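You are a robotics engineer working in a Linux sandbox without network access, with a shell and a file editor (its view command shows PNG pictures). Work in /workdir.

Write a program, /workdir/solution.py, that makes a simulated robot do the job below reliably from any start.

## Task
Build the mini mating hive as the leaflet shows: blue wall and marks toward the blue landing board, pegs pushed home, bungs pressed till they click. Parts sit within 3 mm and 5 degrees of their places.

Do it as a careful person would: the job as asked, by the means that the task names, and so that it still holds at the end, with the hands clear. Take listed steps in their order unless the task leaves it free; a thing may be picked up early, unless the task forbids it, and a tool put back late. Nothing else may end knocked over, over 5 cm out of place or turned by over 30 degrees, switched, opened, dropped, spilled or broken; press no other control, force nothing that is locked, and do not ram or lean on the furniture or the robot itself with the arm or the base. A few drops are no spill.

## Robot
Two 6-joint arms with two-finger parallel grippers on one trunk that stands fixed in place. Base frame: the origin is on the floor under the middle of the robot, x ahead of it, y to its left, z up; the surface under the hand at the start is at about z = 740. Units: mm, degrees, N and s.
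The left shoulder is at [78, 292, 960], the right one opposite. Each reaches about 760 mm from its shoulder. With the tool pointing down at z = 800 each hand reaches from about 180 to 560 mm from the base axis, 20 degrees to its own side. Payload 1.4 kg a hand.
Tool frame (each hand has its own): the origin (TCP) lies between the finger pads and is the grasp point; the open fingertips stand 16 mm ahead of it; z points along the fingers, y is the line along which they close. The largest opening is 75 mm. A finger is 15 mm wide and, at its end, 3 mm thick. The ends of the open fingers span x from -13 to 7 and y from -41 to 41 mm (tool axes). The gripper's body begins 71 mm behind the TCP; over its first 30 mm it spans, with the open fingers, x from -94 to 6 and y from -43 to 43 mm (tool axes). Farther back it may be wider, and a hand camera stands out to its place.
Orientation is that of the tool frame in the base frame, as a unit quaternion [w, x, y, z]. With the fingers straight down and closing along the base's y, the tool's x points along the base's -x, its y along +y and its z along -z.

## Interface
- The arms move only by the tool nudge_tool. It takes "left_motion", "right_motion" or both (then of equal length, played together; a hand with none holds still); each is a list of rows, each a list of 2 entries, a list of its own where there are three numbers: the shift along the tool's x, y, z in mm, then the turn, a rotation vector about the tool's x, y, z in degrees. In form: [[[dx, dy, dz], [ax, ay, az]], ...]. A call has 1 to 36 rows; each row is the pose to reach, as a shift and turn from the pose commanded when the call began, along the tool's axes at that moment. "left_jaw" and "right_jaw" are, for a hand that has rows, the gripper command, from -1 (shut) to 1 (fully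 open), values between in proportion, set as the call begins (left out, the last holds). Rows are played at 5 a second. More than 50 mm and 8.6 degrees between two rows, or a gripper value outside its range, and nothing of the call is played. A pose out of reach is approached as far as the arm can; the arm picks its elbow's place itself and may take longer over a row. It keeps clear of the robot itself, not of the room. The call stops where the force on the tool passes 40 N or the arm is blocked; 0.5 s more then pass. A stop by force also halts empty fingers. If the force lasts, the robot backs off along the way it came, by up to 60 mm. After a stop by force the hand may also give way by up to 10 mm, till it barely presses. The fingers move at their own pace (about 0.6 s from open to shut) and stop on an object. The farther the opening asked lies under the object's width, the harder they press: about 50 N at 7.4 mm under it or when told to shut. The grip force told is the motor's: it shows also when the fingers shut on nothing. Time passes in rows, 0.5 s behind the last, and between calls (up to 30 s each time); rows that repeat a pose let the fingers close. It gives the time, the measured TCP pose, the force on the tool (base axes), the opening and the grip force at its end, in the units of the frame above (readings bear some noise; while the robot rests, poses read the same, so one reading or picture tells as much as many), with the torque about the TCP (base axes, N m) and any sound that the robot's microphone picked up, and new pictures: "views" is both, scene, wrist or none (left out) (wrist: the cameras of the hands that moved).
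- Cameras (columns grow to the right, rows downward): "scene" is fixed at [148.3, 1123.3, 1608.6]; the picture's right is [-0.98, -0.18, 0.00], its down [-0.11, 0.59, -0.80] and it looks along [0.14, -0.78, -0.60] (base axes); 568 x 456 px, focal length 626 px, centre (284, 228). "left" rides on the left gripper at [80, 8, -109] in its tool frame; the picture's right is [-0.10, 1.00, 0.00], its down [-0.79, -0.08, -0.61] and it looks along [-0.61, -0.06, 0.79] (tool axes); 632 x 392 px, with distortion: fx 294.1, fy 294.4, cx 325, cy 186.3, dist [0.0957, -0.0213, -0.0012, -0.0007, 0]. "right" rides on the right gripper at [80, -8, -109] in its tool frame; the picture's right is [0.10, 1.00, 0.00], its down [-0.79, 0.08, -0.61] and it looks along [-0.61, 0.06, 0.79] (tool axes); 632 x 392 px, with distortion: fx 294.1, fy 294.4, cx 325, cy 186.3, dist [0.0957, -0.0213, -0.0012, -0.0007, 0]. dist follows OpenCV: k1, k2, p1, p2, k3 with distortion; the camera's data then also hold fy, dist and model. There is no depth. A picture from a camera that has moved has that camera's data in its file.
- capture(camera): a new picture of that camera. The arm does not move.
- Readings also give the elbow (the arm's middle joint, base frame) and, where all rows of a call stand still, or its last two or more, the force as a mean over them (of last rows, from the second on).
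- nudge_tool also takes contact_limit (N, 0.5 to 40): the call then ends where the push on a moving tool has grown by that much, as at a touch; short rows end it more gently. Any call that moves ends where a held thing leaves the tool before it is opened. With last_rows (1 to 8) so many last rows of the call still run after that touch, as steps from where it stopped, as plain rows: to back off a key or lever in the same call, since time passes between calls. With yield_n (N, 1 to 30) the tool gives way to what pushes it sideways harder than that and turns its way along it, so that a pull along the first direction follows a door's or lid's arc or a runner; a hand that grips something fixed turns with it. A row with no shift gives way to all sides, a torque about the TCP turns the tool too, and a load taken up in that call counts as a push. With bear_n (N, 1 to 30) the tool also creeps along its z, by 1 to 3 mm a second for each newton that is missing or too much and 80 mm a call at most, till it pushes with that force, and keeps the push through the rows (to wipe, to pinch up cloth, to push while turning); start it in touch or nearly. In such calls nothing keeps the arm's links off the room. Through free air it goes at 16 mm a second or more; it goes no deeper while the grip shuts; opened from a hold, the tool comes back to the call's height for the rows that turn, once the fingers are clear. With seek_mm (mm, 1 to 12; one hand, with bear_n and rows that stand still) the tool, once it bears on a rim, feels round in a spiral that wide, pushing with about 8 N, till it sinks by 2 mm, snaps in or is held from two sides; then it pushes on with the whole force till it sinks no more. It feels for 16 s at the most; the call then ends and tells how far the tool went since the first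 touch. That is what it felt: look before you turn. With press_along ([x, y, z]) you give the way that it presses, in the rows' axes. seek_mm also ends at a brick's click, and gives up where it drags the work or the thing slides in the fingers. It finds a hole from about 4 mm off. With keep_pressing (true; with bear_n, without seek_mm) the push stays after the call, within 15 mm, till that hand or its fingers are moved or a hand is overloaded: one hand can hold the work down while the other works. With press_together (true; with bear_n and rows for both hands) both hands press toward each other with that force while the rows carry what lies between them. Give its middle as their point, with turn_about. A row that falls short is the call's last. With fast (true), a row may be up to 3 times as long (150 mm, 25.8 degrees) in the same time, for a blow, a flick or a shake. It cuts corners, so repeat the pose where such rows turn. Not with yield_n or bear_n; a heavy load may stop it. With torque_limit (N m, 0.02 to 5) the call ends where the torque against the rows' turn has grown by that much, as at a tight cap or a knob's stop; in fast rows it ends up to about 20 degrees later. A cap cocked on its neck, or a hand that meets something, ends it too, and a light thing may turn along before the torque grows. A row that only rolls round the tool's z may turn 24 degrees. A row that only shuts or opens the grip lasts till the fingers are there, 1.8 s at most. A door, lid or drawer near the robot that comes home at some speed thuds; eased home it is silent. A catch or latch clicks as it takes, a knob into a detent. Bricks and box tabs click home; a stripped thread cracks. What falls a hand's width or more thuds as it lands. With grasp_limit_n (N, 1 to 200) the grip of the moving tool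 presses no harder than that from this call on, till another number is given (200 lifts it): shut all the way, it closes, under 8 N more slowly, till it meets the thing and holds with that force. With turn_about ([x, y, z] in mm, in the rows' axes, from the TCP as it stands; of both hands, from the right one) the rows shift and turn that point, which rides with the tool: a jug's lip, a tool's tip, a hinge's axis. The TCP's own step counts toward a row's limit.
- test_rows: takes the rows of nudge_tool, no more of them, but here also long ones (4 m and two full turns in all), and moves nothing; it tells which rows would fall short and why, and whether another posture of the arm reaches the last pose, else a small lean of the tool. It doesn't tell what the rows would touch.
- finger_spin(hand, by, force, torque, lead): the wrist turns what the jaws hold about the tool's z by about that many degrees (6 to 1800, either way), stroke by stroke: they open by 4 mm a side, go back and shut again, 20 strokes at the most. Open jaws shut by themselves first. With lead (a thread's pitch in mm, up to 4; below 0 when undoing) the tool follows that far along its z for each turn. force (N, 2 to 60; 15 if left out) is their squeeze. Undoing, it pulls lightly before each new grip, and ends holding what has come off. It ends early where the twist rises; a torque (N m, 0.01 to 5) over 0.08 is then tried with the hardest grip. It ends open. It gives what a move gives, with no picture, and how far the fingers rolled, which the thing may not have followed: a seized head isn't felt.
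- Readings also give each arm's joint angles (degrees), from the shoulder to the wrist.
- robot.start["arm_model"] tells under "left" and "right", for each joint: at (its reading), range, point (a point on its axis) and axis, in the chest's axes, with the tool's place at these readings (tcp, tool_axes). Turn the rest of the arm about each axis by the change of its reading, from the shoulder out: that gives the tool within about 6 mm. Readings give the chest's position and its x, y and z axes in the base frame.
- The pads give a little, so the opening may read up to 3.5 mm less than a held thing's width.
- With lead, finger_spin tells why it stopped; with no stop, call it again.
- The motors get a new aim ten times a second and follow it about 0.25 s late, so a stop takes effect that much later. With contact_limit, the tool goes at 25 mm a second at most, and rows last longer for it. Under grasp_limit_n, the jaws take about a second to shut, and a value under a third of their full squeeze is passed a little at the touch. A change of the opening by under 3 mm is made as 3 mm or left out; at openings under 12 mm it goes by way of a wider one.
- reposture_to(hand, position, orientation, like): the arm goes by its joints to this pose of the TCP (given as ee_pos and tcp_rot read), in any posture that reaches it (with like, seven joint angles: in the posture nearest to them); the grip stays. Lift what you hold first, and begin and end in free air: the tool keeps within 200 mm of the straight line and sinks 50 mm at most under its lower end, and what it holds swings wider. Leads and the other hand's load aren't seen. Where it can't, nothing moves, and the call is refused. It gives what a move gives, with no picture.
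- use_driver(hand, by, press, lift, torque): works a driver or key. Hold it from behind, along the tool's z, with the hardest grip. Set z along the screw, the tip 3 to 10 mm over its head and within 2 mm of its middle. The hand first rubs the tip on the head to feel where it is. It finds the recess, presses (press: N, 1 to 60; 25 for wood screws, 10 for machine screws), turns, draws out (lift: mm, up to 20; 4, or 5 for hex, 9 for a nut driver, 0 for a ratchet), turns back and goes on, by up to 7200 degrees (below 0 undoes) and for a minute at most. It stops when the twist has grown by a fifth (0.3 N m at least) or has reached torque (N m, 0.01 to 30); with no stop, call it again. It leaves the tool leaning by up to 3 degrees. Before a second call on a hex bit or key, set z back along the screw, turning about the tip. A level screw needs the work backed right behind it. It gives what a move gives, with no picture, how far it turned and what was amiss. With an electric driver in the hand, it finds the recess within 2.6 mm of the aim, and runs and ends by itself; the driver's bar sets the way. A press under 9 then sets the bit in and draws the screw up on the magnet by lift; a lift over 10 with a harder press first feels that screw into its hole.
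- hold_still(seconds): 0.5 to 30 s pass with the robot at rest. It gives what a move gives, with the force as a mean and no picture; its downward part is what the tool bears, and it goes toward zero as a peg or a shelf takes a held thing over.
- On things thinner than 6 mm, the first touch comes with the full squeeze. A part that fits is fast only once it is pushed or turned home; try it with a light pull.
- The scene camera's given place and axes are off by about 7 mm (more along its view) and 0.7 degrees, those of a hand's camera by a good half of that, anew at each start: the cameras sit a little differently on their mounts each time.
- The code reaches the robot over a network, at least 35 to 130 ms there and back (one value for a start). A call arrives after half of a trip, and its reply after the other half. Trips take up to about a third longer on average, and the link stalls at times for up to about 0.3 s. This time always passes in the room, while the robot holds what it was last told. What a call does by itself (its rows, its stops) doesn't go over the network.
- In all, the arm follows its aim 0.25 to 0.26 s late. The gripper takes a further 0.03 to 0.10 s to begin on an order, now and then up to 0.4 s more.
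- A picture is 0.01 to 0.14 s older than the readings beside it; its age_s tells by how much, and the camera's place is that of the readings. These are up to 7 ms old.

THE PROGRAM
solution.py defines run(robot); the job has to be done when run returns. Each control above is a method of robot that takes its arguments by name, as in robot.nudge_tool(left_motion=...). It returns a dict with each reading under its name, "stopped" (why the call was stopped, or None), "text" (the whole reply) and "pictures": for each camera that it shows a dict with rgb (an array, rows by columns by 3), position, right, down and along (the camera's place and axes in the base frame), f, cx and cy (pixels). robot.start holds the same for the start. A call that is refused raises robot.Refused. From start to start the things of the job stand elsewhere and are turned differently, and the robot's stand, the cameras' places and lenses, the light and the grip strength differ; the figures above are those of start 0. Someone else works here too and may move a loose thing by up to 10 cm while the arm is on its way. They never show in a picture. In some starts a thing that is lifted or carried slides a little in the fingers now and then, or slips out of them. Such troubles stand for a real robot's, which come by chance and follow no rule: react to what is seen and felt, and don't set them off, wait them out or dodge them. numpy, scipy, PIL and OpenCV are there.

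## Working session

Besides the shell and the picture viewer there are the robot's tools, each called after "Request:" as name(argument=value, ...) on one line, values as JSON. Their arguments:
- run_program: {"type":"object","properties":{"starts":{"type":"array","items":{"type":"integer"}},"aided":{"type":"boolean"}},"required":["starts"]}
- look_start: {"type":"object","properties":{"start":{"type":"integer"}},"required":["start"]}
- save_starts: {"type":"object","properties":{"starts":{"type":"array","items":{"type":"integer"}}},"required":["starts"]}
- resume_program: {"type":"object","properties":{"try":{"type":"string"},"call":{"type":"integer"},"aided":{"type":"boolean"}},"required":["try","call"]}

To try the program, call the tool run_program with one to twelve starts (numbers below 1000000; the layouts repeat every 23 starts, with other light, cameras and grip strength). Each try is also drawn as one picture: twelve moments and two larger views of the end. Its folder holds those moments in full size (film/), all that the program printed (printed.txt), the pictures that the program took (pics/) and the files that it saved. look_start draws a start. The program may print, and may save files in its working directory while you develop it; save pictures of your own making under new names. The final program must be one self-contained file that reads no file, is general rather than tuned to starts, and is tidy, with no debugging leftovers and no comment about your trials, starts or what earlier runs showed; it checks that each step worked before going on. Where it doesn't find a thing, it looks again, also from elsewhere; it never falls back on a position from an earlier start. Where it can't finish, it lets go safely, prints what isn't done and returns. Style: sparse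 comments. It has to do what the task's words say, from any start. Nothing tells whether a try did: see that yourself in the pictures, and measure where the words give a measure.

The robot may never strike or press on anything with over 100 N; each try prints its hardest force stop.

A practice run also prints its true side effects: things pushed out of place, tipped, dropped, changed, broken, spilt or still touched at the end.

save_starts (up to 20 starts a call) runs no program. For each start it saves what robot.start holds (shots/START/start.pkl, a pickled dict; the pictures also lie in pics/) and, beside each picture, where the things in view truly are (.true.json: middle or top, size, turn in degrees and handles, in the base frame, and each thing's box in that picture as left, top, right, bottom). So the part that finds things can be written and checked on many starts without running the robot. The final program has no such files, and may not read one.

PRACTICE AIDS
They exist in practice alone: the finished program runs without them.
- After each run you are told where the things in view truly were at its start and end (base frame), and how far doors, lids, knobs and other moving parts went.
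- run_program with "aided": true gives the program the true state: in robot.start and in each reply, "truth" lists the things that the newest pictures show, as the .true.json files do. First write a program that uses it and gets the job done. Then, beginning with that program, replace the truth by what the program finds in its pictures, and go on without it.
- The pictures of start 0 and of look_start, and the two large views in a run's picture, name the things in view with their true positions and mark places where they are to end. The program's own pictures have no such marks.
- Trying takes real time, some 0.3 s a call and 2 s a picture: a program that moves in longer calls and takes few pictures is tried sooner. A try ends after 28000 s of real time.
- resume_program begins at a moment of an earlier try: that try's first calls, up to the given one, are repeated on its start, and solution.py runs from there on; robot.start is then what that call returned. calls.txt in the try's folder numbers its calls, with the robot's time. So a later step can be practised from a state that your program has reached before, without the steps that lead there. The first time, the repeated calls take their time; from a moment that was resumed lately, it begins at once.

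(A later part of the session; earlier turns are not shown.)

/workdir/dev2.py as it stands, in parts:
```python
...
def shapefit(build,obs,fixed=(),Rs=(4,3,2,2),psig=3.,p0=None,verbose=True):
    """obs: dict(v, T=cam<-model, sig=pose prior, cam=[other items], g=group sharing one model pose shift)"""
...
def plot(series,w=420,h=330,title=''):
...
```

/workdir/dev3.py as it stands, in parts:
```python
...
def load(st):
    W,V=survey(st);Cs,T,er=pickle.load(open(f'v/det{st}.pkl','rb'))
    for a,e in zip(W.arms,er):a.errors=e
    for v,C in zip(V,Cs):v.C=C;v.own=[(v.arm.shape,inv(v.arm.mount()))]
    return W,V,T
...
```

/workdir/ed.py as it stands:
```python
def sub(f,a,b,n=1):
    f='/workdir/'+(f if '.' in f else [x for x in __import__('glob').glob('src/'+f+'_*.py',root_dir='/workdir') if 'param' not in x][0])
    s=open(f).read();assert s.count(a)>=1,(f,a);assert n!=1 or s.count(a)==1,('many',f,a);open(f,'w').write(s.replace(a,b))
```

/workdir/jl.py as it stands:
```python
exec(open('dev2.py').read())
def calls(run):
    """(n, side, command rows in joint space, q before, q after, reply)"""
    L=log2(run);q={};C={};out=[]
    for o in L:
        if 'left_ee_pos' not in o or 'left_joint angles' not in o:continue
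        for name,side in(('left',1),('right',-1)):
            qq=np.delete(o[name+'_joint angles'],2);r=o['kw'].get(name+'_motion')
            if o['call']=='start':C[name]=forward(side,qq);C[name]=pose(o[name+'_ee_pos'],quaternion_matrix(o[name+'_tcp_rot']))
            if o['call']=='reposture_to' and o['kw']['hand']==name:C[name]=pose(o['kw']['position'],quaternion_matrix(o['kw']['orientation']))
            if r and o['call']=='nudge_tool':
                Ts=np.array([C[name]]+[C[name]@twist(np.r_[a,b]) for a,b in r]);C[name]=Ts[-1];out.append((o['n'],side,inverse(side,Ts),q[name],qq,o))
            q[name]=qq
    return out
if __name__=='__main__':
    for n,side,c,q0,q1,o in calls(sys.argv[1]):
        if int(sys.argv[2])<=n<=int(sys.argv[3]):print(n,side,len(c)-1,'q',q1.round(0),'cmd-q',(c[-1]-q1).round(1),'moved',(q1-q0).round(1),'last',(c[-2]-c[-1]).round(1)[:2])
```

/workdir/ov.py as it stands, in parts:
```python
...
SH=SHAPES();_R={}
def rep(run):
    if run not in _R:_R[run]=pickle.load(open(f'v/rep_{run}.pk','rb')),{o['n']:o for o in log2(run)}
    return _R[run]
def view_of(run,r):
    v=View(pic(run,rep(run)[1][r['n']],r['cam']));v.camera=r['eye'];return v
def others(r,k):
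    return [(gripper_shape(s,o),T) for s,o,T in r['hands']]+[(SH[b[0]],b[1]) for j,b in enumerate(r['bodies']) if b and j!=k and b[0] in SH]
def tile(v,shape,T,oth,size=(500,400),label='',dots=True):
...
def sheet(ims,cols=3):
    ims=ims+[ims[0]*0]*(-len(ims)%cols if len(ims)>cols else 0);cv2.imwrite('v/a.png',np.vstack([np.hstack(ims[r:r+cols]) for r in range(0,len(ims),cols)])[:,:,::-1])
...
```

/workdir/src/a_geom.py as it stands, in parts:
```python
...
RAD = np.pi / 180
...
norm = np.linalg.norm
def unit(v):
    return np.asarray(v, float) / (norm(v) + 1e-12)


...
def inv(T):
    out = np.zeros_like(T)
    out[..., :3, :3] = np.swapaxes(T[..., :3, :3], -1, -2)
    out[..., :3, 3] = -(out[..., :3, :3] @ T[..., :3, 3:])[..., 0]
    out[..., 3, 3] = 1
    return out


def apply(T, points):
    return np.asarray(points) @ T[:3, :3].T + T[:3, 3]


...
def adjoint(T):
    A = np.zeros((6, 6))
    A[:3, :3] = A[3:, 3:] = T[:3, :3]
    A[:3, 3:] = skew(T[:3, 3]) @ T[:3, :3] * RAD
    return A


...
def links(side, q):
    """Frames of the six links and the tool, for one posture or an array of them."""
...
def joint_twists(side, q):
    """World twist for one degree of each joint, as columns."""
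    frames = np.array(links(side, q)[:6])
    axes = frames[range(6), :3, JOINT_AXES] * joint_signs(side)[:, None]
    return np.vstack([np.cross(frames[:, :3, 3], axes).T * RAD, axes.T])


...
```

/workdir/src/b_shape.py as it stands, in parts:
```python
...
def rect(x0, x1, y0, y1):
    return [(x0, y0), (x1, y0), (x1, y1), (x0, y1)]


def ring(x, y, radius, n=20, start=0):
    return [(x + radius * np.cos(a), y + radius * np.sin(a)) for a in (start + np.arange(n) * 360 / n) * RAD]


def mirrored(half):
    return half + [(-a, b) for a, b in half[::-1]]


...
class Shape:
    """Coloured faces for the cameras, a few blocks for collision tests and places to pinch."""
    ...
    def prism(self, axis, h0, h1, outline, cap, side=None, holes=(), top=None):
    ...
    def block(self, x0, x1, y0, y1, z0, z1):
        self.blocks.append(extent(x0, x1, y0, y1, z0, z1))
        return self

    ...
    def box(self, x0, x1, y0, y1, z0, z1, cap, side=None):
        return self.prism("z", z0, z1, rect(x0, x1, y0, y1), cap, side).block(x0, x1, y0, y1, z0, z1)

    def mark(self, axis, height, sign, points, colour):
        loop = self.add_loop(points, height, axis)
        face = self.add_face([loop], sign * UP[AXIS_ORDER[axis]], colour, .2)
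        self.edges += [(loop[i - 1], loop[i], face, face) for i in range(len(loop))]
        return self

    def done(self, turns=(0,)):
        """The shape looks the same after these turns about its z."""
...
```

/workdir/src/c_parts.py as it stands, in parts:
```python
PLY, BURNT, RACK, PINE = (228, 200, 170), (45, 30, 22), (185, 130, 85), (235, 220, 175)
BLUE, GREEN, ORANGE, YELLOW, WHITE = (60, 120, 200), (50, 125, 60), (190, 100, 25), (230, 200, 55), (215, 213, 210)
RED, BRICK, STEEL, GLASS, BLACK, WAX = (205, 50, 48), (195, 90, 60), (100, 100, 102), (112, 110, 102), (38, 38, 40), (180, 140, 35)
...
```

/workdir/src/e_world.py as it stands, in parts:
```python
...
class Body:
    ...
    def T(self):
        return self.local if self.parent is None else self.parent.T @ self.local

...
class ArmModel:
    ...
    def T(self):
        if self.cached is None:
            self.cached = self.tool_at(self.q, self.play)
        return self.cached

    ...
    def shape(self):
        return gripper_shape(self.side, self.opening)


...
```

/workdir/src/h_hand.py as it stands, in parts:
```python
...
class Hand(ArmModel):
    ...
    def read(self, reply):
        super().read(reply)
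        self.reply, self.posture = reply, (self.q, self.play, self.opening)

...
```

```bash
cd /workdir && cat fr.py; cat dyn2.py | head -60
```

```text
exec(open('jl.py').read().split("if __name__")[0])
import glob
R=[]
runs=sys.argv[1:] or [r.split('/')[1] for r in sorted(glob.glob('runs/01[5-9]_*')+glob.glob('runs/02*'))]
for k,run in enumerate(runs):
    try:C=calls(run) if int(run[:3])<20 or int(run[:3])>21 else []
    except Exception as e:continue
    for n,side,c,q0,q1,o in C:
        nm='left' if side>0 else 'right'
        if o['stopped'] or len(c)<5 or not np.isfinite(c).all():continue
        w=np.sign(c[-1]-c[max(len(c)-5,0)]);ok=(abs(q1-q0)>1.5)&(np.sign(q1-q0)==w)&(abs(c[-1]-c[max(len(c)-5,0)])>.15)
        fr=links(side,q1);tw=joint_twists(side,q1)
        pts=np.array([fr[2][:3,3],fr[3][:3,3],fr[4][:3,3],apply(fr[6],[-44,0,-136]),fr[6][:3,3]])
        lev=(tw[:3]+np.cross(tw[3:].T,pts[:,None]).transpose(0,2,1)*RAD)[:,2]/RAD/1000
        for j in np.flatnonzero(ok):R.append((k*2+(side>0),j,w[j],c[-1,j]-q1[j],*lev[:,j],o[nm+'_gripper_force']>20,n,fr[6][2,3]))
R=np.array(R);np.save('v/fr.npy',R)
for j in range(6):
    D=R[(R[:,1]==j)&(R[:,9]==0)];w,y,lev=D[:,2],D[:,3],D[:,4:9]
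    def fit(F,G,name):
        keep=np.ones(len(D),bool);s=np.ones(len(D))
        for it in range(6):
            X=np.c_[(w*s)[:,None]*np.c_[np.ones(len(D)),F],G];x=np.linalg.lstsq(X[keep],y[keep],rcond=None)[0]
            f=np.c_[np.ones(len(D)),F]@x[:1+F.shape[1]];b=G@x[1+F.shape[1]:];r=np.zeros(len(D));S=[]
            for g in np.unique(D[:,0]):
                m=D[:,0]==g;A=np.c_[w*f,np.ones(len(D))];mk=m&keep
                z=np.linalg.solve(A[mk].T@A[mk]+np.diag([.3,3]),A[mk].T@(y-b-w*f)[mk]);s[m]=1+z[0];r[m]=(y-b-w*f-A@z)[m];S.append(z)
            keep=abs(r)<3.5*1.48*np.median(abs(r))
        print(j+1,name,len(D),keep.sum(),x.round(2),'rms',r[keep].std().round(3),'sd',np.std(S,0).round(2))
    fit(abs(lev[:,3:4]),lev[:,3:4],'now')
    if j==1:fit(-lev[:,[0,1,3]],lev[:,[3]],'full');fit(-lev[:,[0,3]],lev[:,[0,3]],'full2');fit(np.c_[lev[:,3]**2,-lev[:,3]],lev[:,[3]],'quad')
    if j==2:fit(-lev[:,[1,3]],lev[:,[3]],'full')
exec(open('src/a_geom.py').read())
import pickle,sys,time
np.set_printoptions(linewidth=200,suppress=True,precision=2)
DT=.01
def geom(side,q):
    """unit mass matrices and gravity torques of 4 point masses (m, rad)"""
    F=links(side,q);pts=[(1,[0,0,132]),(2,[122,0,54]),(3,[0,0,-40]),(5,[0,0,-70])]
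    tw=joint_twists(side,q);Ms=[];G=[]
    for k,p in pts:
        x=apply(F[k],p);J=(tw[:3]/RAD+np.cross(tw[3:].T,x).T)/1000;J[:,k+1:]=0;Ms.append(J.T@J);G.append(J[2]*9.81)
    x=apply(F[5],[0,0,-30]);lever=(tw[:3]/RAD+np.cross(tw[3:].T,x).T)[2]/1000
    return np.array(Ms),np.array([lever,lever*0+(F[2][0,3]-F[1][0,3])/1000*np.eye(6)[1]])
def aims(c,n):
    """command at simulation steps; c has the start first"""
    t=np.arange(n)*DT;r=np.minimum(t/.2,len(c)-1)
    return np.array([np.interp(r,np.arange(len(c)),c[:,j]) for j in range(6)]).T
P0=dict(kp=[80,80,80,10,10,10],tau=[.07,.07,.07,.15,.15,.15],arm=[.03,.03,.03,.003,.003,.003],mass=[1.3,.9,.8,.8],b0=[.6,.4,.4,.8,.9,.9],bl=[4,2,2,2],stat=[1.,1.],vs=[2.,2.],sag=[.5,.5,.5,.5],lp=[.05],late=[.15],lag=[1.])
def simulate(p,C,q0,Ms,G,ends,mult=1,trace=False):
    N=len(q0);kp=np.array(p['kp']);M=np.einsum('k,nkij->nij',p['mass'],Ms)+np.diag(p['arm']);g=G[:,0]
    kd=kp*p['tau'];A=M+np.diag(kd*DT+kp*DT*DT/2);d=np.einsum('nii->ni',A).T.copy();A=np.ascontiguousarray(A.transpose(1,2,0));M=np.ascontiguousarray(M.transpose(1,2,0))
    two=lambda k:np.repeat(p[k],3)[:,None]
    f=((np.array(p['b0'])+np.r_[0,p['bl'],0]*abs(g))*kp*mult).T*DT;bias=(-g*kp*np.r_[0,p['sag'],0]).T
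    q=q0.T.copy();v=np.zeros((6,N));c=C[0].copy();out=np.zeros((6,N));kp=kp[:,None];tr=[];a=1-np.exp(-DT/p['lp'][0]);st=two('stat')-1;vs=two('vs')
    e=ends-p['late'][0]/DT
    for k in range(len(C)):
        dc=a*(C[k]-c);c+=dc
        b=(M*v).sum(1)+DT*(kp*(c-q)+bias+(1-p['lag'][0])*kd[:,None]*dc/DT);lim=f*(1+st*np.exp(-(v/vs)**2))
        for it in range(2):
            for j in range(6):
                r=b[j]-(A[j]*v).sum(0)+d[j]*v[j];v[j]=(r-np.clip(r,-lim[j],lim[j]))/d[j]
        q+=v*DT;out+=v*DT*np.clip(e-k,0,1)
        if trace:tr.append(q.T.copy())
    return np.array(tr) if trace else out.T+q0
def prepare(D):
    n=max(len(d['c'])-1 for d in D)*20+45;gs=[geom(d['side'],(d['q0']+d['q1'])/2) for d in D]
    return np.ascontiguousarray(np.array([aims(d['c'],n) for d in D]).transpose(1,2,0)),np.array([d['q0'] for d in D]),np.array([g[0] for g in gs]),np.array([g[1] for g in gs]),np.array([(len(d['c'])-1)*20+50 for d in D])
if __name__=='__main__':
    D=[d for d in pickle.load(open('v/D.pk','rb')) if d['kind']>=0 and len(d['c'])<=8]
    PL=np.array([-.19,-.19,-.07,-.09,-.15,-.13]);PS=np.array([.2,3,3,.4,.6,.8]);WH=[]
    for d in D:
        d['q0']=d['q0']+PL*np.tanh((d['c'][0]-d['q0'])/PS);d['q1']=d['q1']+PL*np.tanh((d['c'][-1]-d['q1'])/PS)
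        Ji=np.linalg.inv(adjoint(pose(-d['T'][:3,3]))@joint_twists(d['side'],d['q1']));S=Ji@np.diag([.7]*3+[.07]*3)**2@Ji.T
        mv=np.where(abs(d['q1']-d['q0'])>.15,1,.5);WH.append(np.linalg.inv(np.linalg.cholesky(S*np.outer(mv,mv)+.07**2*np.eye(6))))
    WH=np.array(WH);wh=lambda r:np.einsum('nij,nj->ni',WH,r)
    X=prepare(D);Y=np.array([d['q1'] for d in D]);print(len(D))
    arms=sorted({d['blk'][:2] for d in D});ai=np.array([arms.index(d['blk'][:2]) for d in D])
    keys=list(P0);sizes=np.cumsum([len(P0[k]) for k in keys])[:-1];x0=np.log(np.concatenate([P0[k] for k in keys]));x=x0.copy();mult=np.ones((6,6));off=np.zeros((6,6))
    un=lambda x:dict(zip(keys,np.split(np.exp(x),sizes)))
    res=lambda x,m:wh(simulate(un(x),*X,m[ai])+off[ai]-Y)
    for it in range(14):
        r=res(x,mult);print(it,r.std(0),1.48*np.median(abs(r),0),flush=True)
        w=1/np.sqrt(1.5**2+r**2).ravel();h=.06*(-1)**it
        J=np.array([(res(x+h*np.eye(len(x))[k],mult)-r).ravel()/h for k in range(len(x))]).T
        Jm=[(res(x,mult*np.exp(h*np.eye(6)[j]))-r)/h for j in range(6)]
        J=np.c_[J,np.array([(Jm[j]*(ai==a)[:,None]).ravel() for a in range(6) for j in range(6)]).T,np.array([wh(np.eye(6)[j]*(ai==a)[:,None]).ravel() for a in range(6) for j in range(6)]).T]
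        z=np.r_[x-x0,np.log(mult).ravel(),off.ravel()];pr=np.r_[np.full(len(x),3.),np.full(36,40.),np.full(36,100.)];pr[1]=1e4
        Jw=J*w[:,None];dx=-np.linalg.solve(Jw.T@Jw+np.diag(pr+30),Jw.T@(w*r.ravel())+pr*z)
        x=x+dx[:len(x)];mult=mult*np.exp(dx[len(x):len(x)+36].reshape(6,6));off=off+dx[-36:].reshape(6,6)
    for k,v in un(x).items():print(k,v.round(3).tolist())
    print(mult);print(off);r=res(x,mult);pickle.dump((un(x),mult,off,r,D),open('v/dyn.pk','wb'))
```

View /workdir/v/a.png

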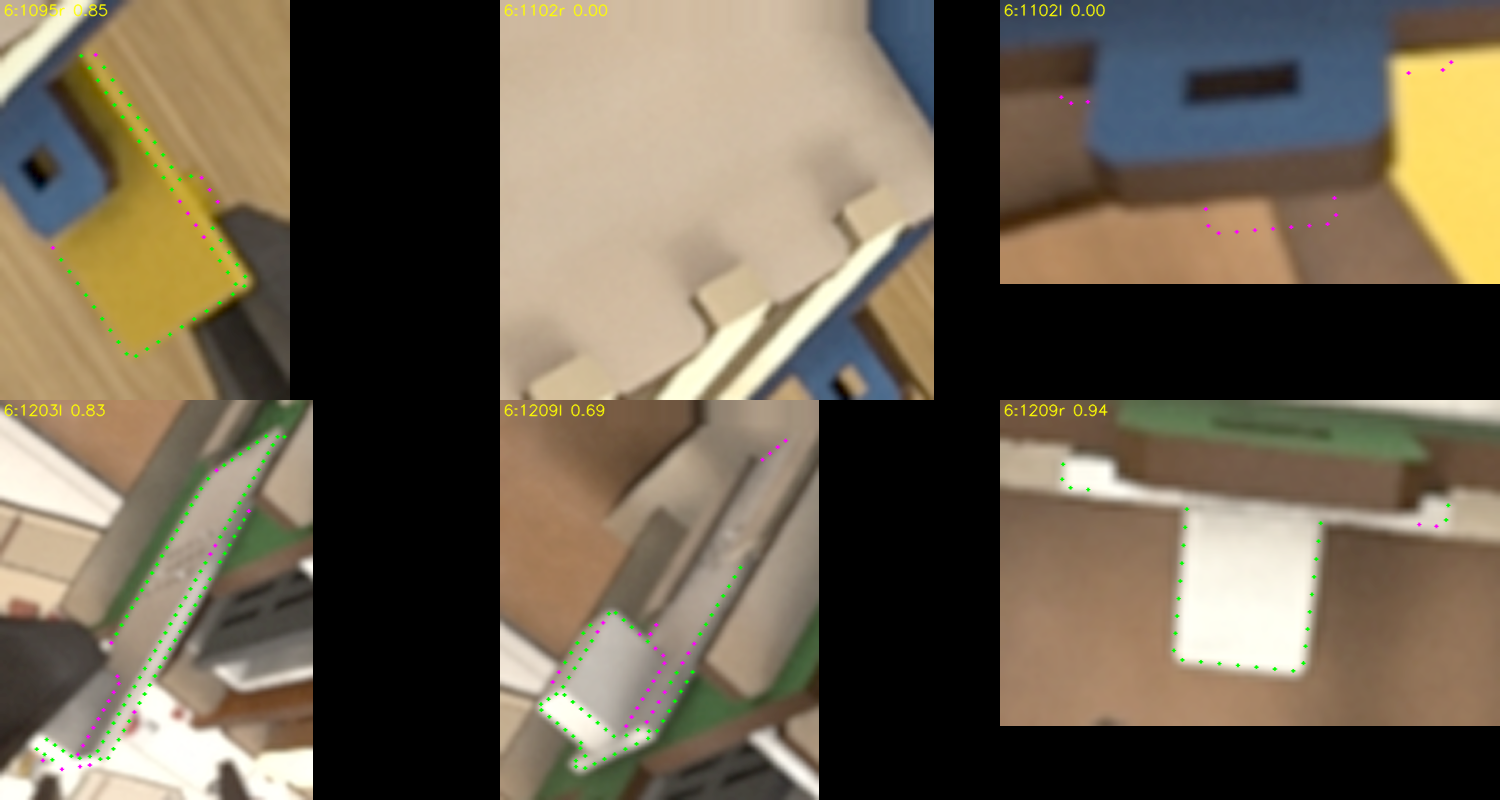

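```bash
cd /workdir && cat > fr2.py <<'E'
exec(open('jl.py').read().split("if __name__")[0])
import glob
def collect(runs):
    D=[]
    for run in runs:
        lost={1:False,-1:False}
        for n,side,c,q0,q1,o in calls(run):
            nm='left' if side>0 else 'right'
            if o['stopped']:lost={1:True,-1:True}
            if nm+' hand out of reach' in o['text']:lost[side]=True
            if lost[side] or len(c)<5 or not np.isfinite(c).all():continue
            D.append(dict(run=run,n=n,side=side,c=c,q0=q0,q1=q1,grip=o[nm+'_gripper_force']>20))
    return D
if __name__=='__main__':
    D=collect([r[5:] for a in sys.argv[1:] for r in sorted(glob.glob('runs/'+a+'*'))]);pickle.dump(D,open('v/fr2.pk','wb'));print(len(D))
E
python3 fr2.py 022; cat > fr3.py <<'E'
exec(open('dev2.py').read())
D=pickle.load(open('v/fr2.pk','rb'));arms=sorted({(d['run'],d['side']) for d in D});R=[]
for d in D:
    c,q0,q1,side=d['c'],d['q0'],d['q1'],d['side']
    w=np.sign(c[-1]-c[max(len(c)-5,0)]);ok=(abs(q1-q0)>1.5)&(np.sign(q1-q0)==w)&(abs(c[-1]-c[max(len(c)-5,0)])>.15)
    if d['grip'] or len(c)<8:continue
    fr=links(side,q1);tw=joint_twists(side,q1)
    pts=np.array([fr[2][:3,3],fr[3][:3,3],fr[4][:3,3],apply(fr[6],[-44,0,-136]),apply(fr[6],[80,0,-109])])
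    lev=(tw[:3]+np.cross(tw[3:].T,pts[:,None]).transpose(0,2,1)*RAD)[:,2]/RAD/1000
    for j in np.flatnonzero(ok):R.append((arms.index((d['run'],side)),j,w[j],c[-1,j]-q1[j],*lev[:,j],q1[j],abs(c[-3,j]-c[-1,j]),d['n'],abs(q1-q0)[j]))
R=np.array(R)
for j in range(6):
    E=R[R[:,1]==j];w,y,lev=E[:,2],E[:,3],E[:,4:9]
    def fit(F,G,name):
        keep=np.ones(len(E),bool);s=np.ones(len(E))
        for it in range(6):
            X=np.c_[(w*s)[:,None]*np.c_[np.ones(len(E)),F],G];x=np.linalg.lstsq(X[keep],y[keep],rcond=None)[0]
            f=np.c_[np.ones(len(E)),F]@x[:1+F.shape[1]];b=G@x[1+F.shape[1]:];r=np.zeros(len(E));S=[]
            for g in np.unique(E[:,0]):
                m=E[:,0]==g;A=np.c_[w*f,np.ones(len(E)),lev[:,3]];mk=m&keep
                z=np.linalg.solve(A[mk].T@A[mk]+np.diag([.3,3,.1]),A[mk].T@(y-b-w*f)[mk]);s[m]=1+z[0];r[m]=(y-b-w*f-A@z)[m];S.append(z)
            keep=abs(r)<3.5*1.48*np.median(abs(r))
        print(j+1,name,len(E),keep.sum(),x.round(2),'rms',r[keep].std().round(3),'sd',np.std(S,0).round(2));return r
    r=fit(abs(lev[:,3:4]),lev[:,3:4],'now')
    fit(np.c_[abs(lev[:,3:4]),np.minimum(E[:,10],3)],lev[:,3:4],'speed')
    if j==1:fit(-lev[:,[0,1,3]],lev[:,[3]],'full');fit(-lev[:,[0,1,3]],lev[:,[0,1,3]],'full2');fit(np.c_[lev[:,3]**2,-lev[:,3]],lev[:,[3]],'quad')
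    if j==2:fit(-lev[:,[1,3]],lev[:,[3]],'full')
    if j>2:fit(abs(lev[:,3:4]),lev[:,3:5],'cam')
    if j==1:ims=[]
    if j:
        top=np.argsort(-np.bincount(E[:,0].astype(int)))[:3]
        ims.append(plot([(E[E[:,0]==g,9],r[E[:,0]==g].clip(-1,1),1) for g in top],500,330,f'J{j+1} resid vs q'))
ims.append(plot([(abs(E[:,7]),E[:,3].clip(-4,4),1) for E in [R[R[:,1]==1]]],500,330,'J2 lead vs lever'))
cv2.imwrite('v/a.png',np.vstack([np.hstack(ims[:3]),np.hstack(ims[3:])]))
E
rm -f v/a.png; python3 fr3.py
```

```text
2089
1 now 612 601 [0.38 0.   0.  ] rms 0.136 sd [0.11 0.05 0.  ]
1 speed 612 601 [ 0.42  0.   -0.1   0.  ] rms 0.133 sd [0.11 0.05 0.  ]
2 now 605 598 [0.19 3.16 0.56] rms 0.223 sd [0.06 0.08 0.23]
2 speed 605 598 [ 0.25  3.05 -0.06  0.55] rms 0.222 sd [0.06 0.08 0.22]
2 full 605 598 [ 0.65  2.47 -1.07  2.18  0.59] rms 0.219 sd [0.05 0.07 0.22]
2 full2 605 598 [ 0.66  2.69 -1.07  2.06 -0.38  0.64  0.12] rms 0.219 sd [0.05 0.07 0.22]
2 quad 605 598 [ 0.18 -0.09  3.23  0.56] rms 0.223 sd [0.06 0.08 0.23]
3 now 659 648 [0.47 1.41 0.74] rms 0.392 sd [0.13 0.06 0.4 ]
3 speed 659 648 [0.46 1.29 0.11 0.74] rms 0.389 sd [0.12 0.06 0.4 ]
3 full 659 648 [ 0.5  -0.21  1.48  0.74] rms 0.392 sd [0.13 0.06 0.4 ]
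4 now 635 629 [0.62 4.57 0.21] rms 0.287 sd [0.16 0.11 0.42]
4 speed 635 629 [0.59 3.61 0.72 0.16] rms 0.285 sd [0.16 0.11 0.43]
4 cam 635 629 [ 0.62  4.47  0.36 -0.3 ] rms 0.286 sd [0.15 0.11 0.43]
5 now 276 275 [ 0.72 11.54 15.07] rms 0.133 sd [0.12 0.04 0.03]
5 speed 276 273 [ 0.71  9.89  0.23 14.79] rms 0.126 sd [0.11 0.04 0.02]
5 cam 276 275 [ 0.71 11.74 16.87  0.63] rms 0.13 sd [0.12 0.04 0.03]
6 now 608 606 [0.8 0.  0. ] rms 0.173 sd [0.1  0.06 0.  ]
6 speed 608 606 [0.74 0.   0.47 0.  ] rms 0.169 sd [0.1  0.05 0.  ]
6 cam 608 606 [0.8  0.   0.   0.92] rms 0.172 sd [0.1  0.05 0.  ]
```

View /workdir/v/a.png

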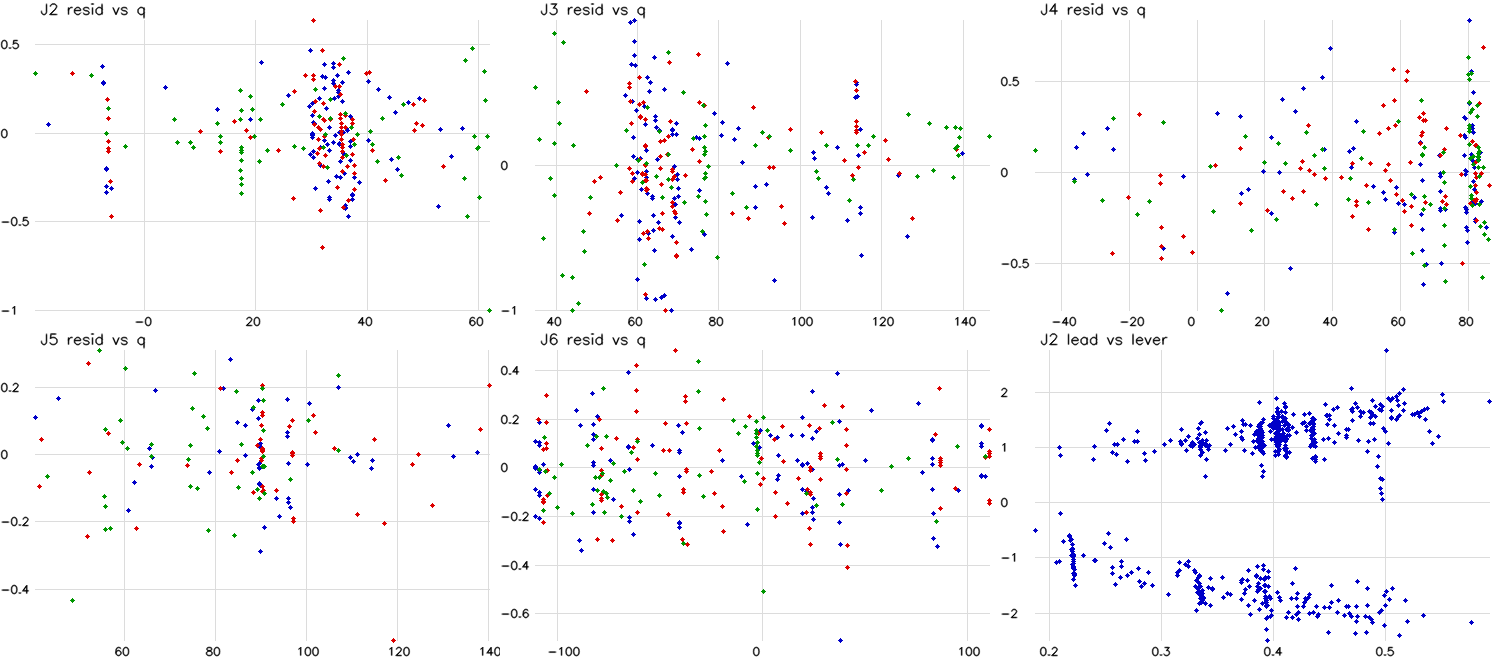

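```bash
cd /workdir && cat > fr4.py <<'E'
exec(open('dev2.py').read())
from scipy.optimize import least_squares
D=pickle.load(open('v/fr2.pk','rb'));arms=sorted({(d['run'],d['side']) for d in D})
PL=np.array([-.19,-.19,-.07,-.09,-.15,-.13]);PS=np.array([.2,3,3,.4,.6,.8]);S=[]
for d in D:
    c,side=d['c'],d['side'];q0=d['q0']+PL*np.tanh((c[0]-d['q0'])/PS);q1=d['q1']+PL*np.tanh((c[-1]-d['q1'])/PS)
    if d['grip'] or len(c)<6:continue
    w=np.sign(q1-q0);ok=(abs(q1-q0)>.5)&(np.sign(c[-1]-q1+[0,.2,.2,0,0,0])==w)
    if ok.sum()<3:continue
    fr=links(side,q1);tw=joint_twists(side,q1);J=adjoint(inv(fr[6]))@tw
    pts=np.array([fr[2][:3,3],apply(fr[6],[-44,0,-136]),apply(fr[6],[-44,0,-100]),apply(fr[6],[0,0,-100])])
    lev=(tw[:3]+np.cross(tw[3:].T,pts[:,None]).transpose(0,2,1)*RAD)[:,2]/RAD/1000
    Ji=np.linalg.inv(J)*[.8,.8,.8,.08,.08,.08];C=Ji@Ji.T+.07**2*np.eye(6)
    S.append(dict(a=arms.index((d['run'],side)),w=w,ok=ok,y=c[-1]-q1,lev=lev,J=J,C=C,n=d['n'],rows=len(c)-1))
print(len(S))
def online(p,k,sd,step,gate=1e9,grav=0,out=False):
    f0,f1,g=p[:6],np.r_[0,p[6:10],0],np.r_[0,p[10:14],0];res=[];cart=[];st={}
    for s in S:
        x,P=st.get(s['a']) or (np.r_[np.ones(6),np.zeros(7)],np.diag(np.r_[[sd[0]]*6,[sd[1]]*6,grav]**2))
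        lev=s['lev'][k];ok=s['ok'];H=np.c_[np.diag(s['w']*(f0+f1*abs(lev))),np.eye(6),lev*[0,1,.7,3.5,3.5,0]];r=s['y']-H@x-g*lev;H=H[ok];r=r[ok]
        P=P+np.diag(np.r_[[step]*12,0]**2);Si=np.linalg.inv(H@P@H.T+s['C'][np.ix_(ok,ok)]);m=r@Si@r
        if m<gate:K=P@H.T@Si/max(1,m/10);x=x+K@r;P=P-K@H@P
        st[s['a']]=x,P;z=np.linalg.solve(np.linalg.cholesky(s['C'][np.ix_(ok,ok)]),r);res.append(z/np.sqrt(1+z@z/12))
        if ok[1:4].all():cart.append(s['J'][:,ok]@r)
    if out:
        c=np.array(cart);d=norm(c[:,:3],axis=1);print('  tcp err pct 50/80/95',np.percentile(d,[50,80,95]),'axes',1.48*np.median(abs(c),0),'cost',(np.concatenate(res)**2).sum().round())
        return np.array([v[0] for v in st.values()])
    return np.concatenate(res)
p0=np.array([.68,.14,.8,.89,.89,.84,4.28,1.37,2.26,2,.61,.76,.45,.5])
online(p0,1,(.13,.06),.015,out=True)
for k in (1,2):
    p=least_squares(lambda p:online(p,k,(.13,.06),.005),p0,diff_step=1e-3,max_nfev=5).x;print(k,p.round(2).tolist());online(p,k,(.13,.06),.005,out=True)
for kw in (dict(step=.015),dict(step=.03),dict(step=.008,grav=.3),dict(step=.015,grav=.3),dict(step=.015,grav=.3,gate=40)):print(kw);X=online(p,2,(.13,.06),out=True,**kw)
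print(X.mean(0),X.std(0))
E
time python3 fr4.py
```

```text
777
  tcp err pct 50/80/95 [1.66 2.64 4.29] axes [1.13 1.11 1.11 0.2  0.15 0.16] cost 3798.0
1 [0.59, 0.04, 0.46, 0.79, 0.74, 0.89, 3.85, 1.98, 4.14, 20.71, 0.6, 0.77, 0.65, 11.39]
  tcp err pct 50/80/95 [1.55 2.47 4.23] axes [1.02 1.02 0.97 0.2  0.13 0.15] cost 3483.0
2 [0.59, 0.1, 0.46, 0.78, 0.74, 0.89, 3.67, 1.94, 3.2, 9.87, 0.57, 0.77, 0.39, 5.34]
  tcp err pct 50/80/95 [1.55 2.51 4.08] axes [1.04 1.   1.05 0.2  0.14 0.15] cost 3511.0
{'step': 0.015}
  tcp err pct 50/80/95 [1.59 2.55 4.02] axes [1.04 1.02 1.08 0.2  0.13 0.15] cost 3539.0
{'step': 0.03}
  tcp err pct 50/80/95 [1.67 2.71 4.07] axes [1.08 1.1  1.14 0.2  0.15 0.16] cost 3654.0
{'step': 0.008, 'grav': 0.3}
  tcp err pct 50/80/95 [1.55 2.52 4.04] axes [1.07 1.03 1.08 0.2  0.13 0.15] cost 3514.0
{'step': 0.015, 'grav': 0.3}
  tcp err pct 50/80/95 [1.59 2.55 4.  ] axes [1.06 1.02 1.09 0.2  0.13 0.15] cost 3541.0
{'step': 0.015, 'grav': 0.3, 'gate': 40}
  tcp err pct 50/80/95 [1.58 2.56 4.02] axes [1.07 1.02 1.09 0.2  0.13 0.15] cost 3539.0
[ 1.    0.98  0.95  0.98  0.97  0.98  0.03 -0.03  0.02 -0.   -0.02  0.02 -0.  ] [0.1  0.05 0.05 0.12 0.11 0.09 0.09 0.09 0.09 0.09 0.07 0.09 0.13]
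real	0m7.735s
user	0m7.666s
sys	0m0.052s
```

```bash
cd /workdir && python3 - <<'E'
from ed import sub
sub('h','friction = [.68, .14, .8, .89, .89, .84] + abs(lever) * [0, 4.28, 1.37, 2.26, 2, 0]','friction = [.59, .04, .45, .78, .73, .88] + abs(lever) * [0, 3.8, 1.9, 4.1, 20, 0]')
sub('h','lever * [0, .61, .76, .45, .5, 0]','lever * [0, .6, .77, .65, 11, 0]')
E
cat > best.py <<'E'
exec(open('ov.py').read().split("if __name__")[0])
RUNS=['022_start0','022_start14','022_start6','022_start2']
def sightings(name,runs=RUNS,maxd=330,least=.5,sh=None):
    out=[]
    for run in runs:
        for r in rep(run)[0]:
            for k,b in enumerate(r['bodies']):
                if b and b[0]==name and b[3] and b[3]>least:
                    c=apply(b[1],SH[name].centre)
                    if 0<c[2]<maxd and abs(c[0])<c[2] and -.55*c[2]<c[1]<.4*c[2]:out.append((run,r,k,-c@b[1][:3,:3]))
    return out
def diverse(S,n):
    S=sorted(S,key=lambda s:norm(s[3]));ch=[S[0]]
    while len(ch)<min(n,len(S)):
        ch.append(max(S,key=lambda s:min(norm(unit(s[3])-unit(c[3]))+.02*(s[0]!=c[0]) for c in ch)/norm(s[3])**1.5))
    return ch
if __name__=='__main__':
    S=diverse(sightings(sys.argv[1]),int(sys.argv[2]))
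    sheet([tile(view_of(run,r),SH[sys.argv[1]],r['bodies'][k][1],others(r,k),(380,330),f"{run[9:]}:{r['n']}{r['cam'][0]}",len(sys.argv)<4) for run,r,k,_ in S],4)
E
rm -f v/a.png; python3 best.py ladder 8
```

```text
(no output)
```

View /workdir/v/a.png

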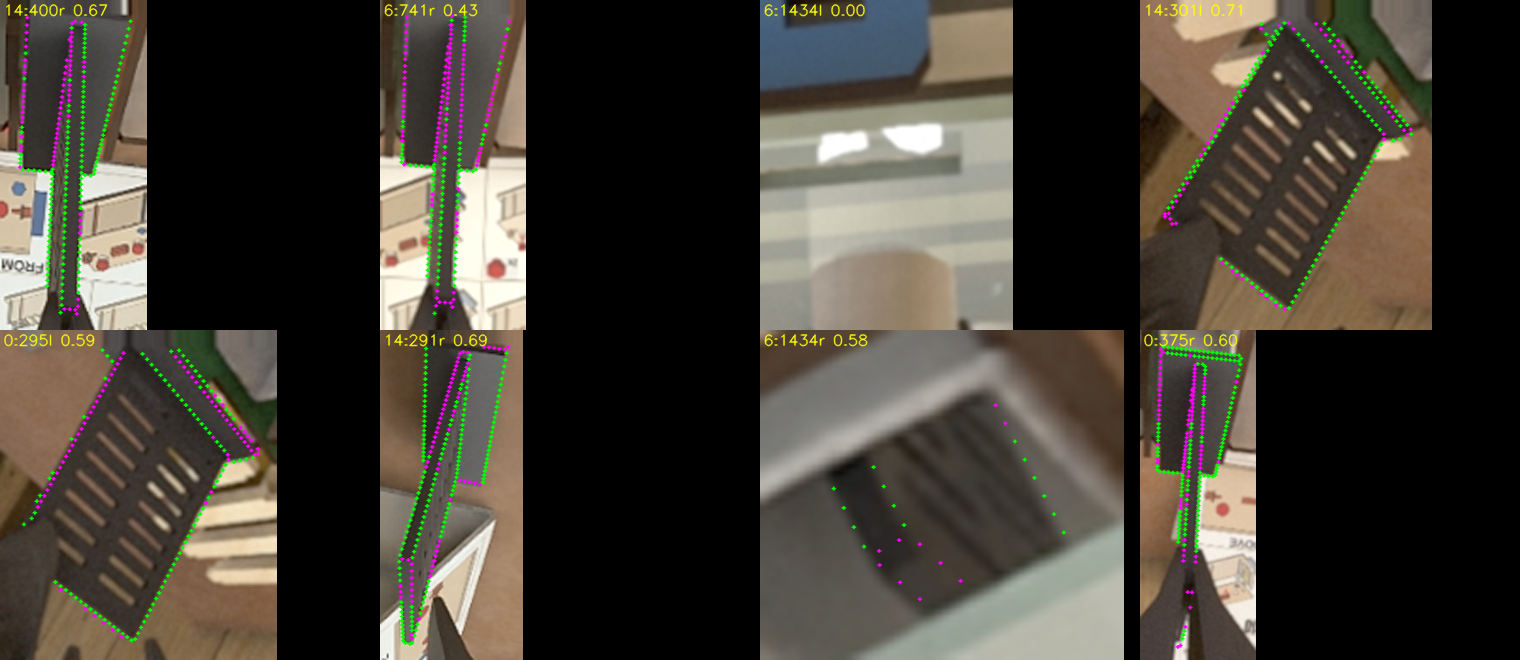

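```bash
cd /workdir && cat > /tmp/q.py <<'E'
exec(open('best.py').read().split("if __name__=='__main__':\n    S=")[0])
S=[s for s in sightings('ladder') if abs(unit(s[3])[1])>.75];S=diverse(S,3);ims=[]
for run,r,k,d in S:ims.append(R4(view_of(run,r),r['bodies'][k][1],'y',2*np.sign(d[1]),-42,42,-5,105,4))
cv2.imwrite('v/b.png',np.hstack(ims)[:,:,::-1])
S=diverse(sightings('bung',least=.6,maxd=220),8)
sheet([tile(view_of(run,r),SH['bung'],r['bodies'][k][1],others(r,k),(380,330),f"{run[9:]}:{r['n']}{r['cam'][0]}") for run,r,k,_ in S],4)
a,b=cv2.imread('v/a.png'),cv2.imread('v/b.png');cv2.imwrite('v/a.png',np.vstack([a,np.pad(b,((0,0),(0,a.shape[1]-b.shape[1]),(0,0)))]))
E
rm -f v/a.png; python3 /tmp/q.py; python3 - <<'E'
import json
for t in json.load(open('/workdir/shots/0/pics/000_scene.true.json'))['things']:print(t['name'],t.get('size'))
E
```

```text
hive floor [275.0, 170.0, 15.0]
long side wall [236.0, 5.0, 114.0]
long side wall [236.0, 5.0, 114.0]
entrance wall [151.0, 12.0, 123.0]
vent wall [151.0, 12.0, 123.0]
feeder partition [151.0, 5.0, 100.0]
floor screen [100.0, 70.0, 20.0]
feeder cup [82.0, 39.0, 97.0]
feeder ladder [72.0, 30.0, 99.0]
mini frame [131.0, 18.0, 76.0]
mini frame [131.0, 18.0, 76.0]
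mini frame [131.0, 18.0, 76.0]
mini frame [131.0, 18.0, 76.0]
entrance slide [40.0, 20.0, 96.0]
vent slide [40.0, 20.0, 96.0]
inner cover [226.0, 135.0, 23.0]
```

View /workdir/v/a.png

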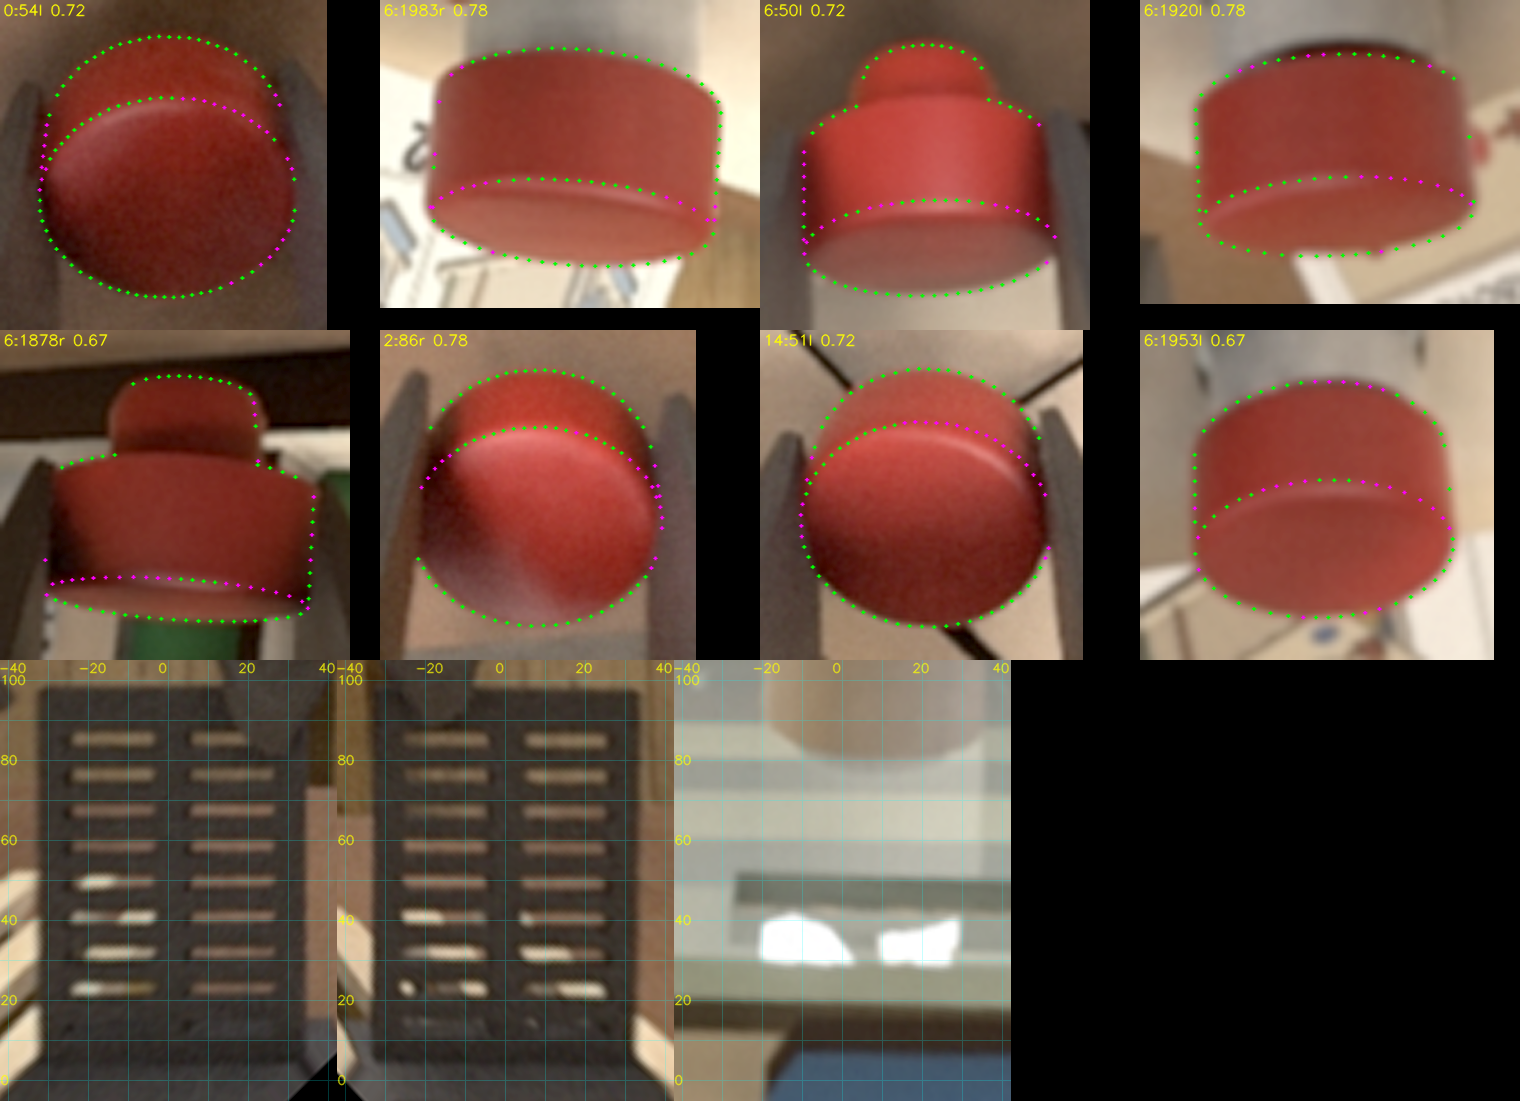

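```bash
cd /workdir && cat > sf.py <<'E'
exec(open('best.py').read().split("if __name__=='__main__':\n    S=")[0])
def ladder(bx=36,by=15,bz=3.5,w=33,t=2,h=99,z0=14,pitch=9,sh=1.5,s0=4,s1=26):
    gaps=[rect(s*s0,s*s1,z0+k*pitch-sh,z0+k*pitch+sh) for s in(1,-1) for k in range(9)]
    return Shape().box(-bx,bx,-by,by,0,bz,BLACK).prism("y",-t,t,rect(-w,w,bz,h),BLACK,holes=gaps).done()
def bung(r=16.5,h=14.2,c=.8,r0=9.3,r1=9.8,z1=-6,r2=8.3,z2=-12):
    s=Shape().prism("z",0,h,ring(0,0,r),RED).prism("z",z1,0,ring(0,0,r1),RED,top=ring(0,0,r0)).prism("z",z2,z1,ring(0,0,r2),RED,top=ring(0,0,r1));return s.block(0,1,0,1,0,1).done()
def cup(x0=40.5,y0=19,x1=41,y1=19.5,ix=38.4,iy=16.9,h=97):
    return Shape().prism("z",0,h,rect(-x0,x0,-y0,y0),WHITE,holes=[rect(-ix,ix,-iy,iy)],top=rect(-x1,x1,-y1,y1)).block(0,1,0,1,0,1).done()
def slide(w=20,t=1.5,h=96,cx=17.5,cz=3,hw=7,hy=-18.3,h0=73,h1=96,vw=11,v0=6.5,v1=12.5,vh=1.5,col='y'):
    c=YELLOW if col=='y' else WHITE
    return Shape().prism("y",-t,t,mirrored([(cx,0),(w,cz),(w,h)]),c,holes=[rect(-vw,vw,z-vh,z+vh) for z in(v0,v1)]*(col=='y')).box(-hw,hw,hy,-t,h0,h1,c).done()
def wslide(w=20,t=1.5,h=96,cx=17.5,cz=3,hw=7,hy=-18.3,h0=73,h1=96):return slide(w,t,h,cx,cz,hw,hy,h0,h1,col='w')
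def peg(t=5.5,w=5,a=15,l=23.5,tw=3.1,hx=15.5,hw=10,hz=20,z0=0.):
    return Shape().prism("z",z0,t,[(0,-w),(a,-w),(l,-tw),(l,tw),(a,w),(0,w)],BRICK).box(-hx,0,-hw,hw,0,hz,BRICK).done()
def frame(a=56.5,ay=9,z0=64,h=76,l=65.5,ly=6,lz=70,s0=45,s1=51,sy=8,by=8,bz=5,wy=.8):
    s=Shape().box(-a,a,-ay,ay,z0,h,PINE).box(-s0,s0,-by,by,0,bz,PINE).box(-s0,s0,-wy,wy,bz,z0,WAX)
    for k in(1,-1):s.box(k*a,k*l,-ly,ly,lz,h,PINE).box(k*s0,k*s1,-sy,sy,0,z0,PINE)
    return s.done()
def plate(l,w,t,face,edge,holes,sx,sw,sl,mx,my,mr):
    return Shape().prism("z",0,t,rect(-l,l,-w,w),face,edge,[rect(x-sw,x+sw,-sl,sl) for x in(-sx,sx)]+holes).mark("z",t,1,ring(mx,my,mr,6),BLUE).block(0,1,0,1,0,1)
def cover(l=113,w=67.5,t=3,sx=102.5,sw=3.2,sl=14.7,mx=-92,my=-45,mr=15,x0=-58,y0=0,x1=74,y1=30,ro=14.1,ri=10.4,h=23):
    s=plate(l,w,t,GLASS,GLASS,[],sx,sw,sl,mx,my,mr)
    for x,y in((x0,y0),(x1,y1)):s.prism("z",t,h,ring(x,y,ro),WHITE,GLASS,[ring(x,y,ri)])
    return s.done()
def lid(l=125,w=75,t=5,sx=102.5,sw=3.2,sl=14.7,mx=-92,my=-45,mr=15,x0=-58,y0=0,x1=74,y1=30,ro=15.6,a=-21.6,b=27.6,hw=7.5,h=27):
    return plate(l,w,t,PLY,BURNT,[ring(x0,y0,ro),ring(x1,y1,ro)],sx,sw,sl,mx,my,mr).box(a,b,-hw,hw,t,h,BRICK).done()
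def screen(l=50,w=35,t=3.4,hl=25,hw=3.8,h=20,g=1.35,g0=8,g1=26,p=6):
    return Shape().prism("z",0,t,rect(-l,l,-w,w),STEEL,holes=[rect(k*p-g,k*p+g,s*g0,s*g1) for k in np.arange(-6.5,7) for s in(1,-1)]).box(-hl,hl,-hw,hw,t,h,STEEL).done()
JOBS={'ladder':(ladder,['h']),'bung':(bung,['r','c']),'cup':(cup,['h']),'yellow slide':(slide,['h']),'white slide':(wslide,['h']),'peg':(peg,['hw']),'frame':(frame,['h','l']),'cover':(cover,['l']),'lid':(lid,['sx']),'screen':(screen,['l'])}
if __name__=='__main__':
  for name in sys.argv[1:]:
    S=diverse([s for s in sightings(name,maxd=280,least=.55) if not (s[0]=='022_start6' and s[1]['n']>1400 and name in('ladder','cup','frame'))],40)
    obs=[dict(v=view_of(run,r),T=r['bodies'][k][1],cam=others(r,k),gsig=(1.5,1.5,1.5,.8,.8,.8),sig=(.1,.1,.1,.03,.03,.03)) for run,r,k,_ in S]
    print(name);shapefit(JOBS[name][0],obs,JOBS[name][1],Rs=(4,3,2,2,2))
E
(python3 sf.py ladder bung cup 'yellow slide' 'white slide' > /tmp/a1 2>&1 &  python3 sf.py peg frame cover lid screen > /tmp/a2 2>&1; wait); cat /tmp/a1 /tmp/a2
```

```text
ladder
bx=36.25 by=15.15 bz=3.41 w=33.80 t=2.02 z0=13.97 pitch=8.92 sh=1.33 s0=5.04 s1=24.99
inl [0.47 0.57 0.66 0.77 0.85] 40
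bung
h=14.48 r0=9.36(±0.3) r1=9.82(±0.2) z1=-5.68(±0.5) r2=8.26(±0.2) z2=-11.94(±0.2)
inl [0.47 0.73 0.83 0.9  0.98] 39
cup
x0=40.13 y0=18.74(±0.2) x1=40.62 y1=18.94 ix=38.24 iy=16.55
inl [0.33 0.77 0.84 0.88 0.99] 40
yellow slide
w=20.00 t=1.54 cx=17.92(±0.3) cz=3.03(±0.5) hw=6.78 hy=-18.35 h0=72.38(±0.2) h1=95.63 vw=10.98 v0=6.09 v1=12.59 vh=2.08
inl [0.46 0.83 0.9  0.94 1.  ] 40
white slide
w=20.04 t=1.56 cx=17.59(±0.5) cz=2.96(±0.5) hw=6.85 hy=-18.37 h0=72.51(±0.2) h1=95.48
inl [0.6  0.74 0.8  0.92 1.  ] 40
peg
t=4.83 w=5.05 a=16.04(±0.5) l=24.35 tw=3.04 hx=15.60 hz=19.51 z0=-0.12
inl [0.6  0.7  0.81 0.87 1.  ] 40
frame
a=56.53 ay=9.03 z0=63.98 ly=6.03 lz=69.08 s0=45.15 s1=50.84 sy=7.87 by=7.92 bz=5.60 wy=1.07
inl [0.44 0.72 0.78 0.89 0.97] 40
cover
w=67.42 t=3.09 sx=102.49 sw=3.20 sl=14.66 mx=-91.66 my=-45.13 mr=15.14 x0=-58.00 y0=-0.07 x1=74.27(±0.2) y1=29.86(±0.2) ro=14.13 ri=10.46 h=22.93
inl [0.47 0.68 0.73 0.83 0.95] 40
lid
l=125.05 w=75.08 t=5.08 sw=3.19 sl=14.69 mx=-91.99 my=-44.97 mr=15.11 x0=-58.01 y0=0.09 x1=73.92 y1=29.97 ro=15.62 a=-21.59 b=27.45 hw=7.38 h=26.48
inl [0.71 0.82 0.87 0.91 0.93] 40
screen
w=34.98 t=3.40 hl=24.86 hw=3.70 h=19.92(±0.2) g=1.24 g0=8.00 g1=26.04 p=6.01
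inl [0.54 0.78 0.86 0.93 0.99] 40
```

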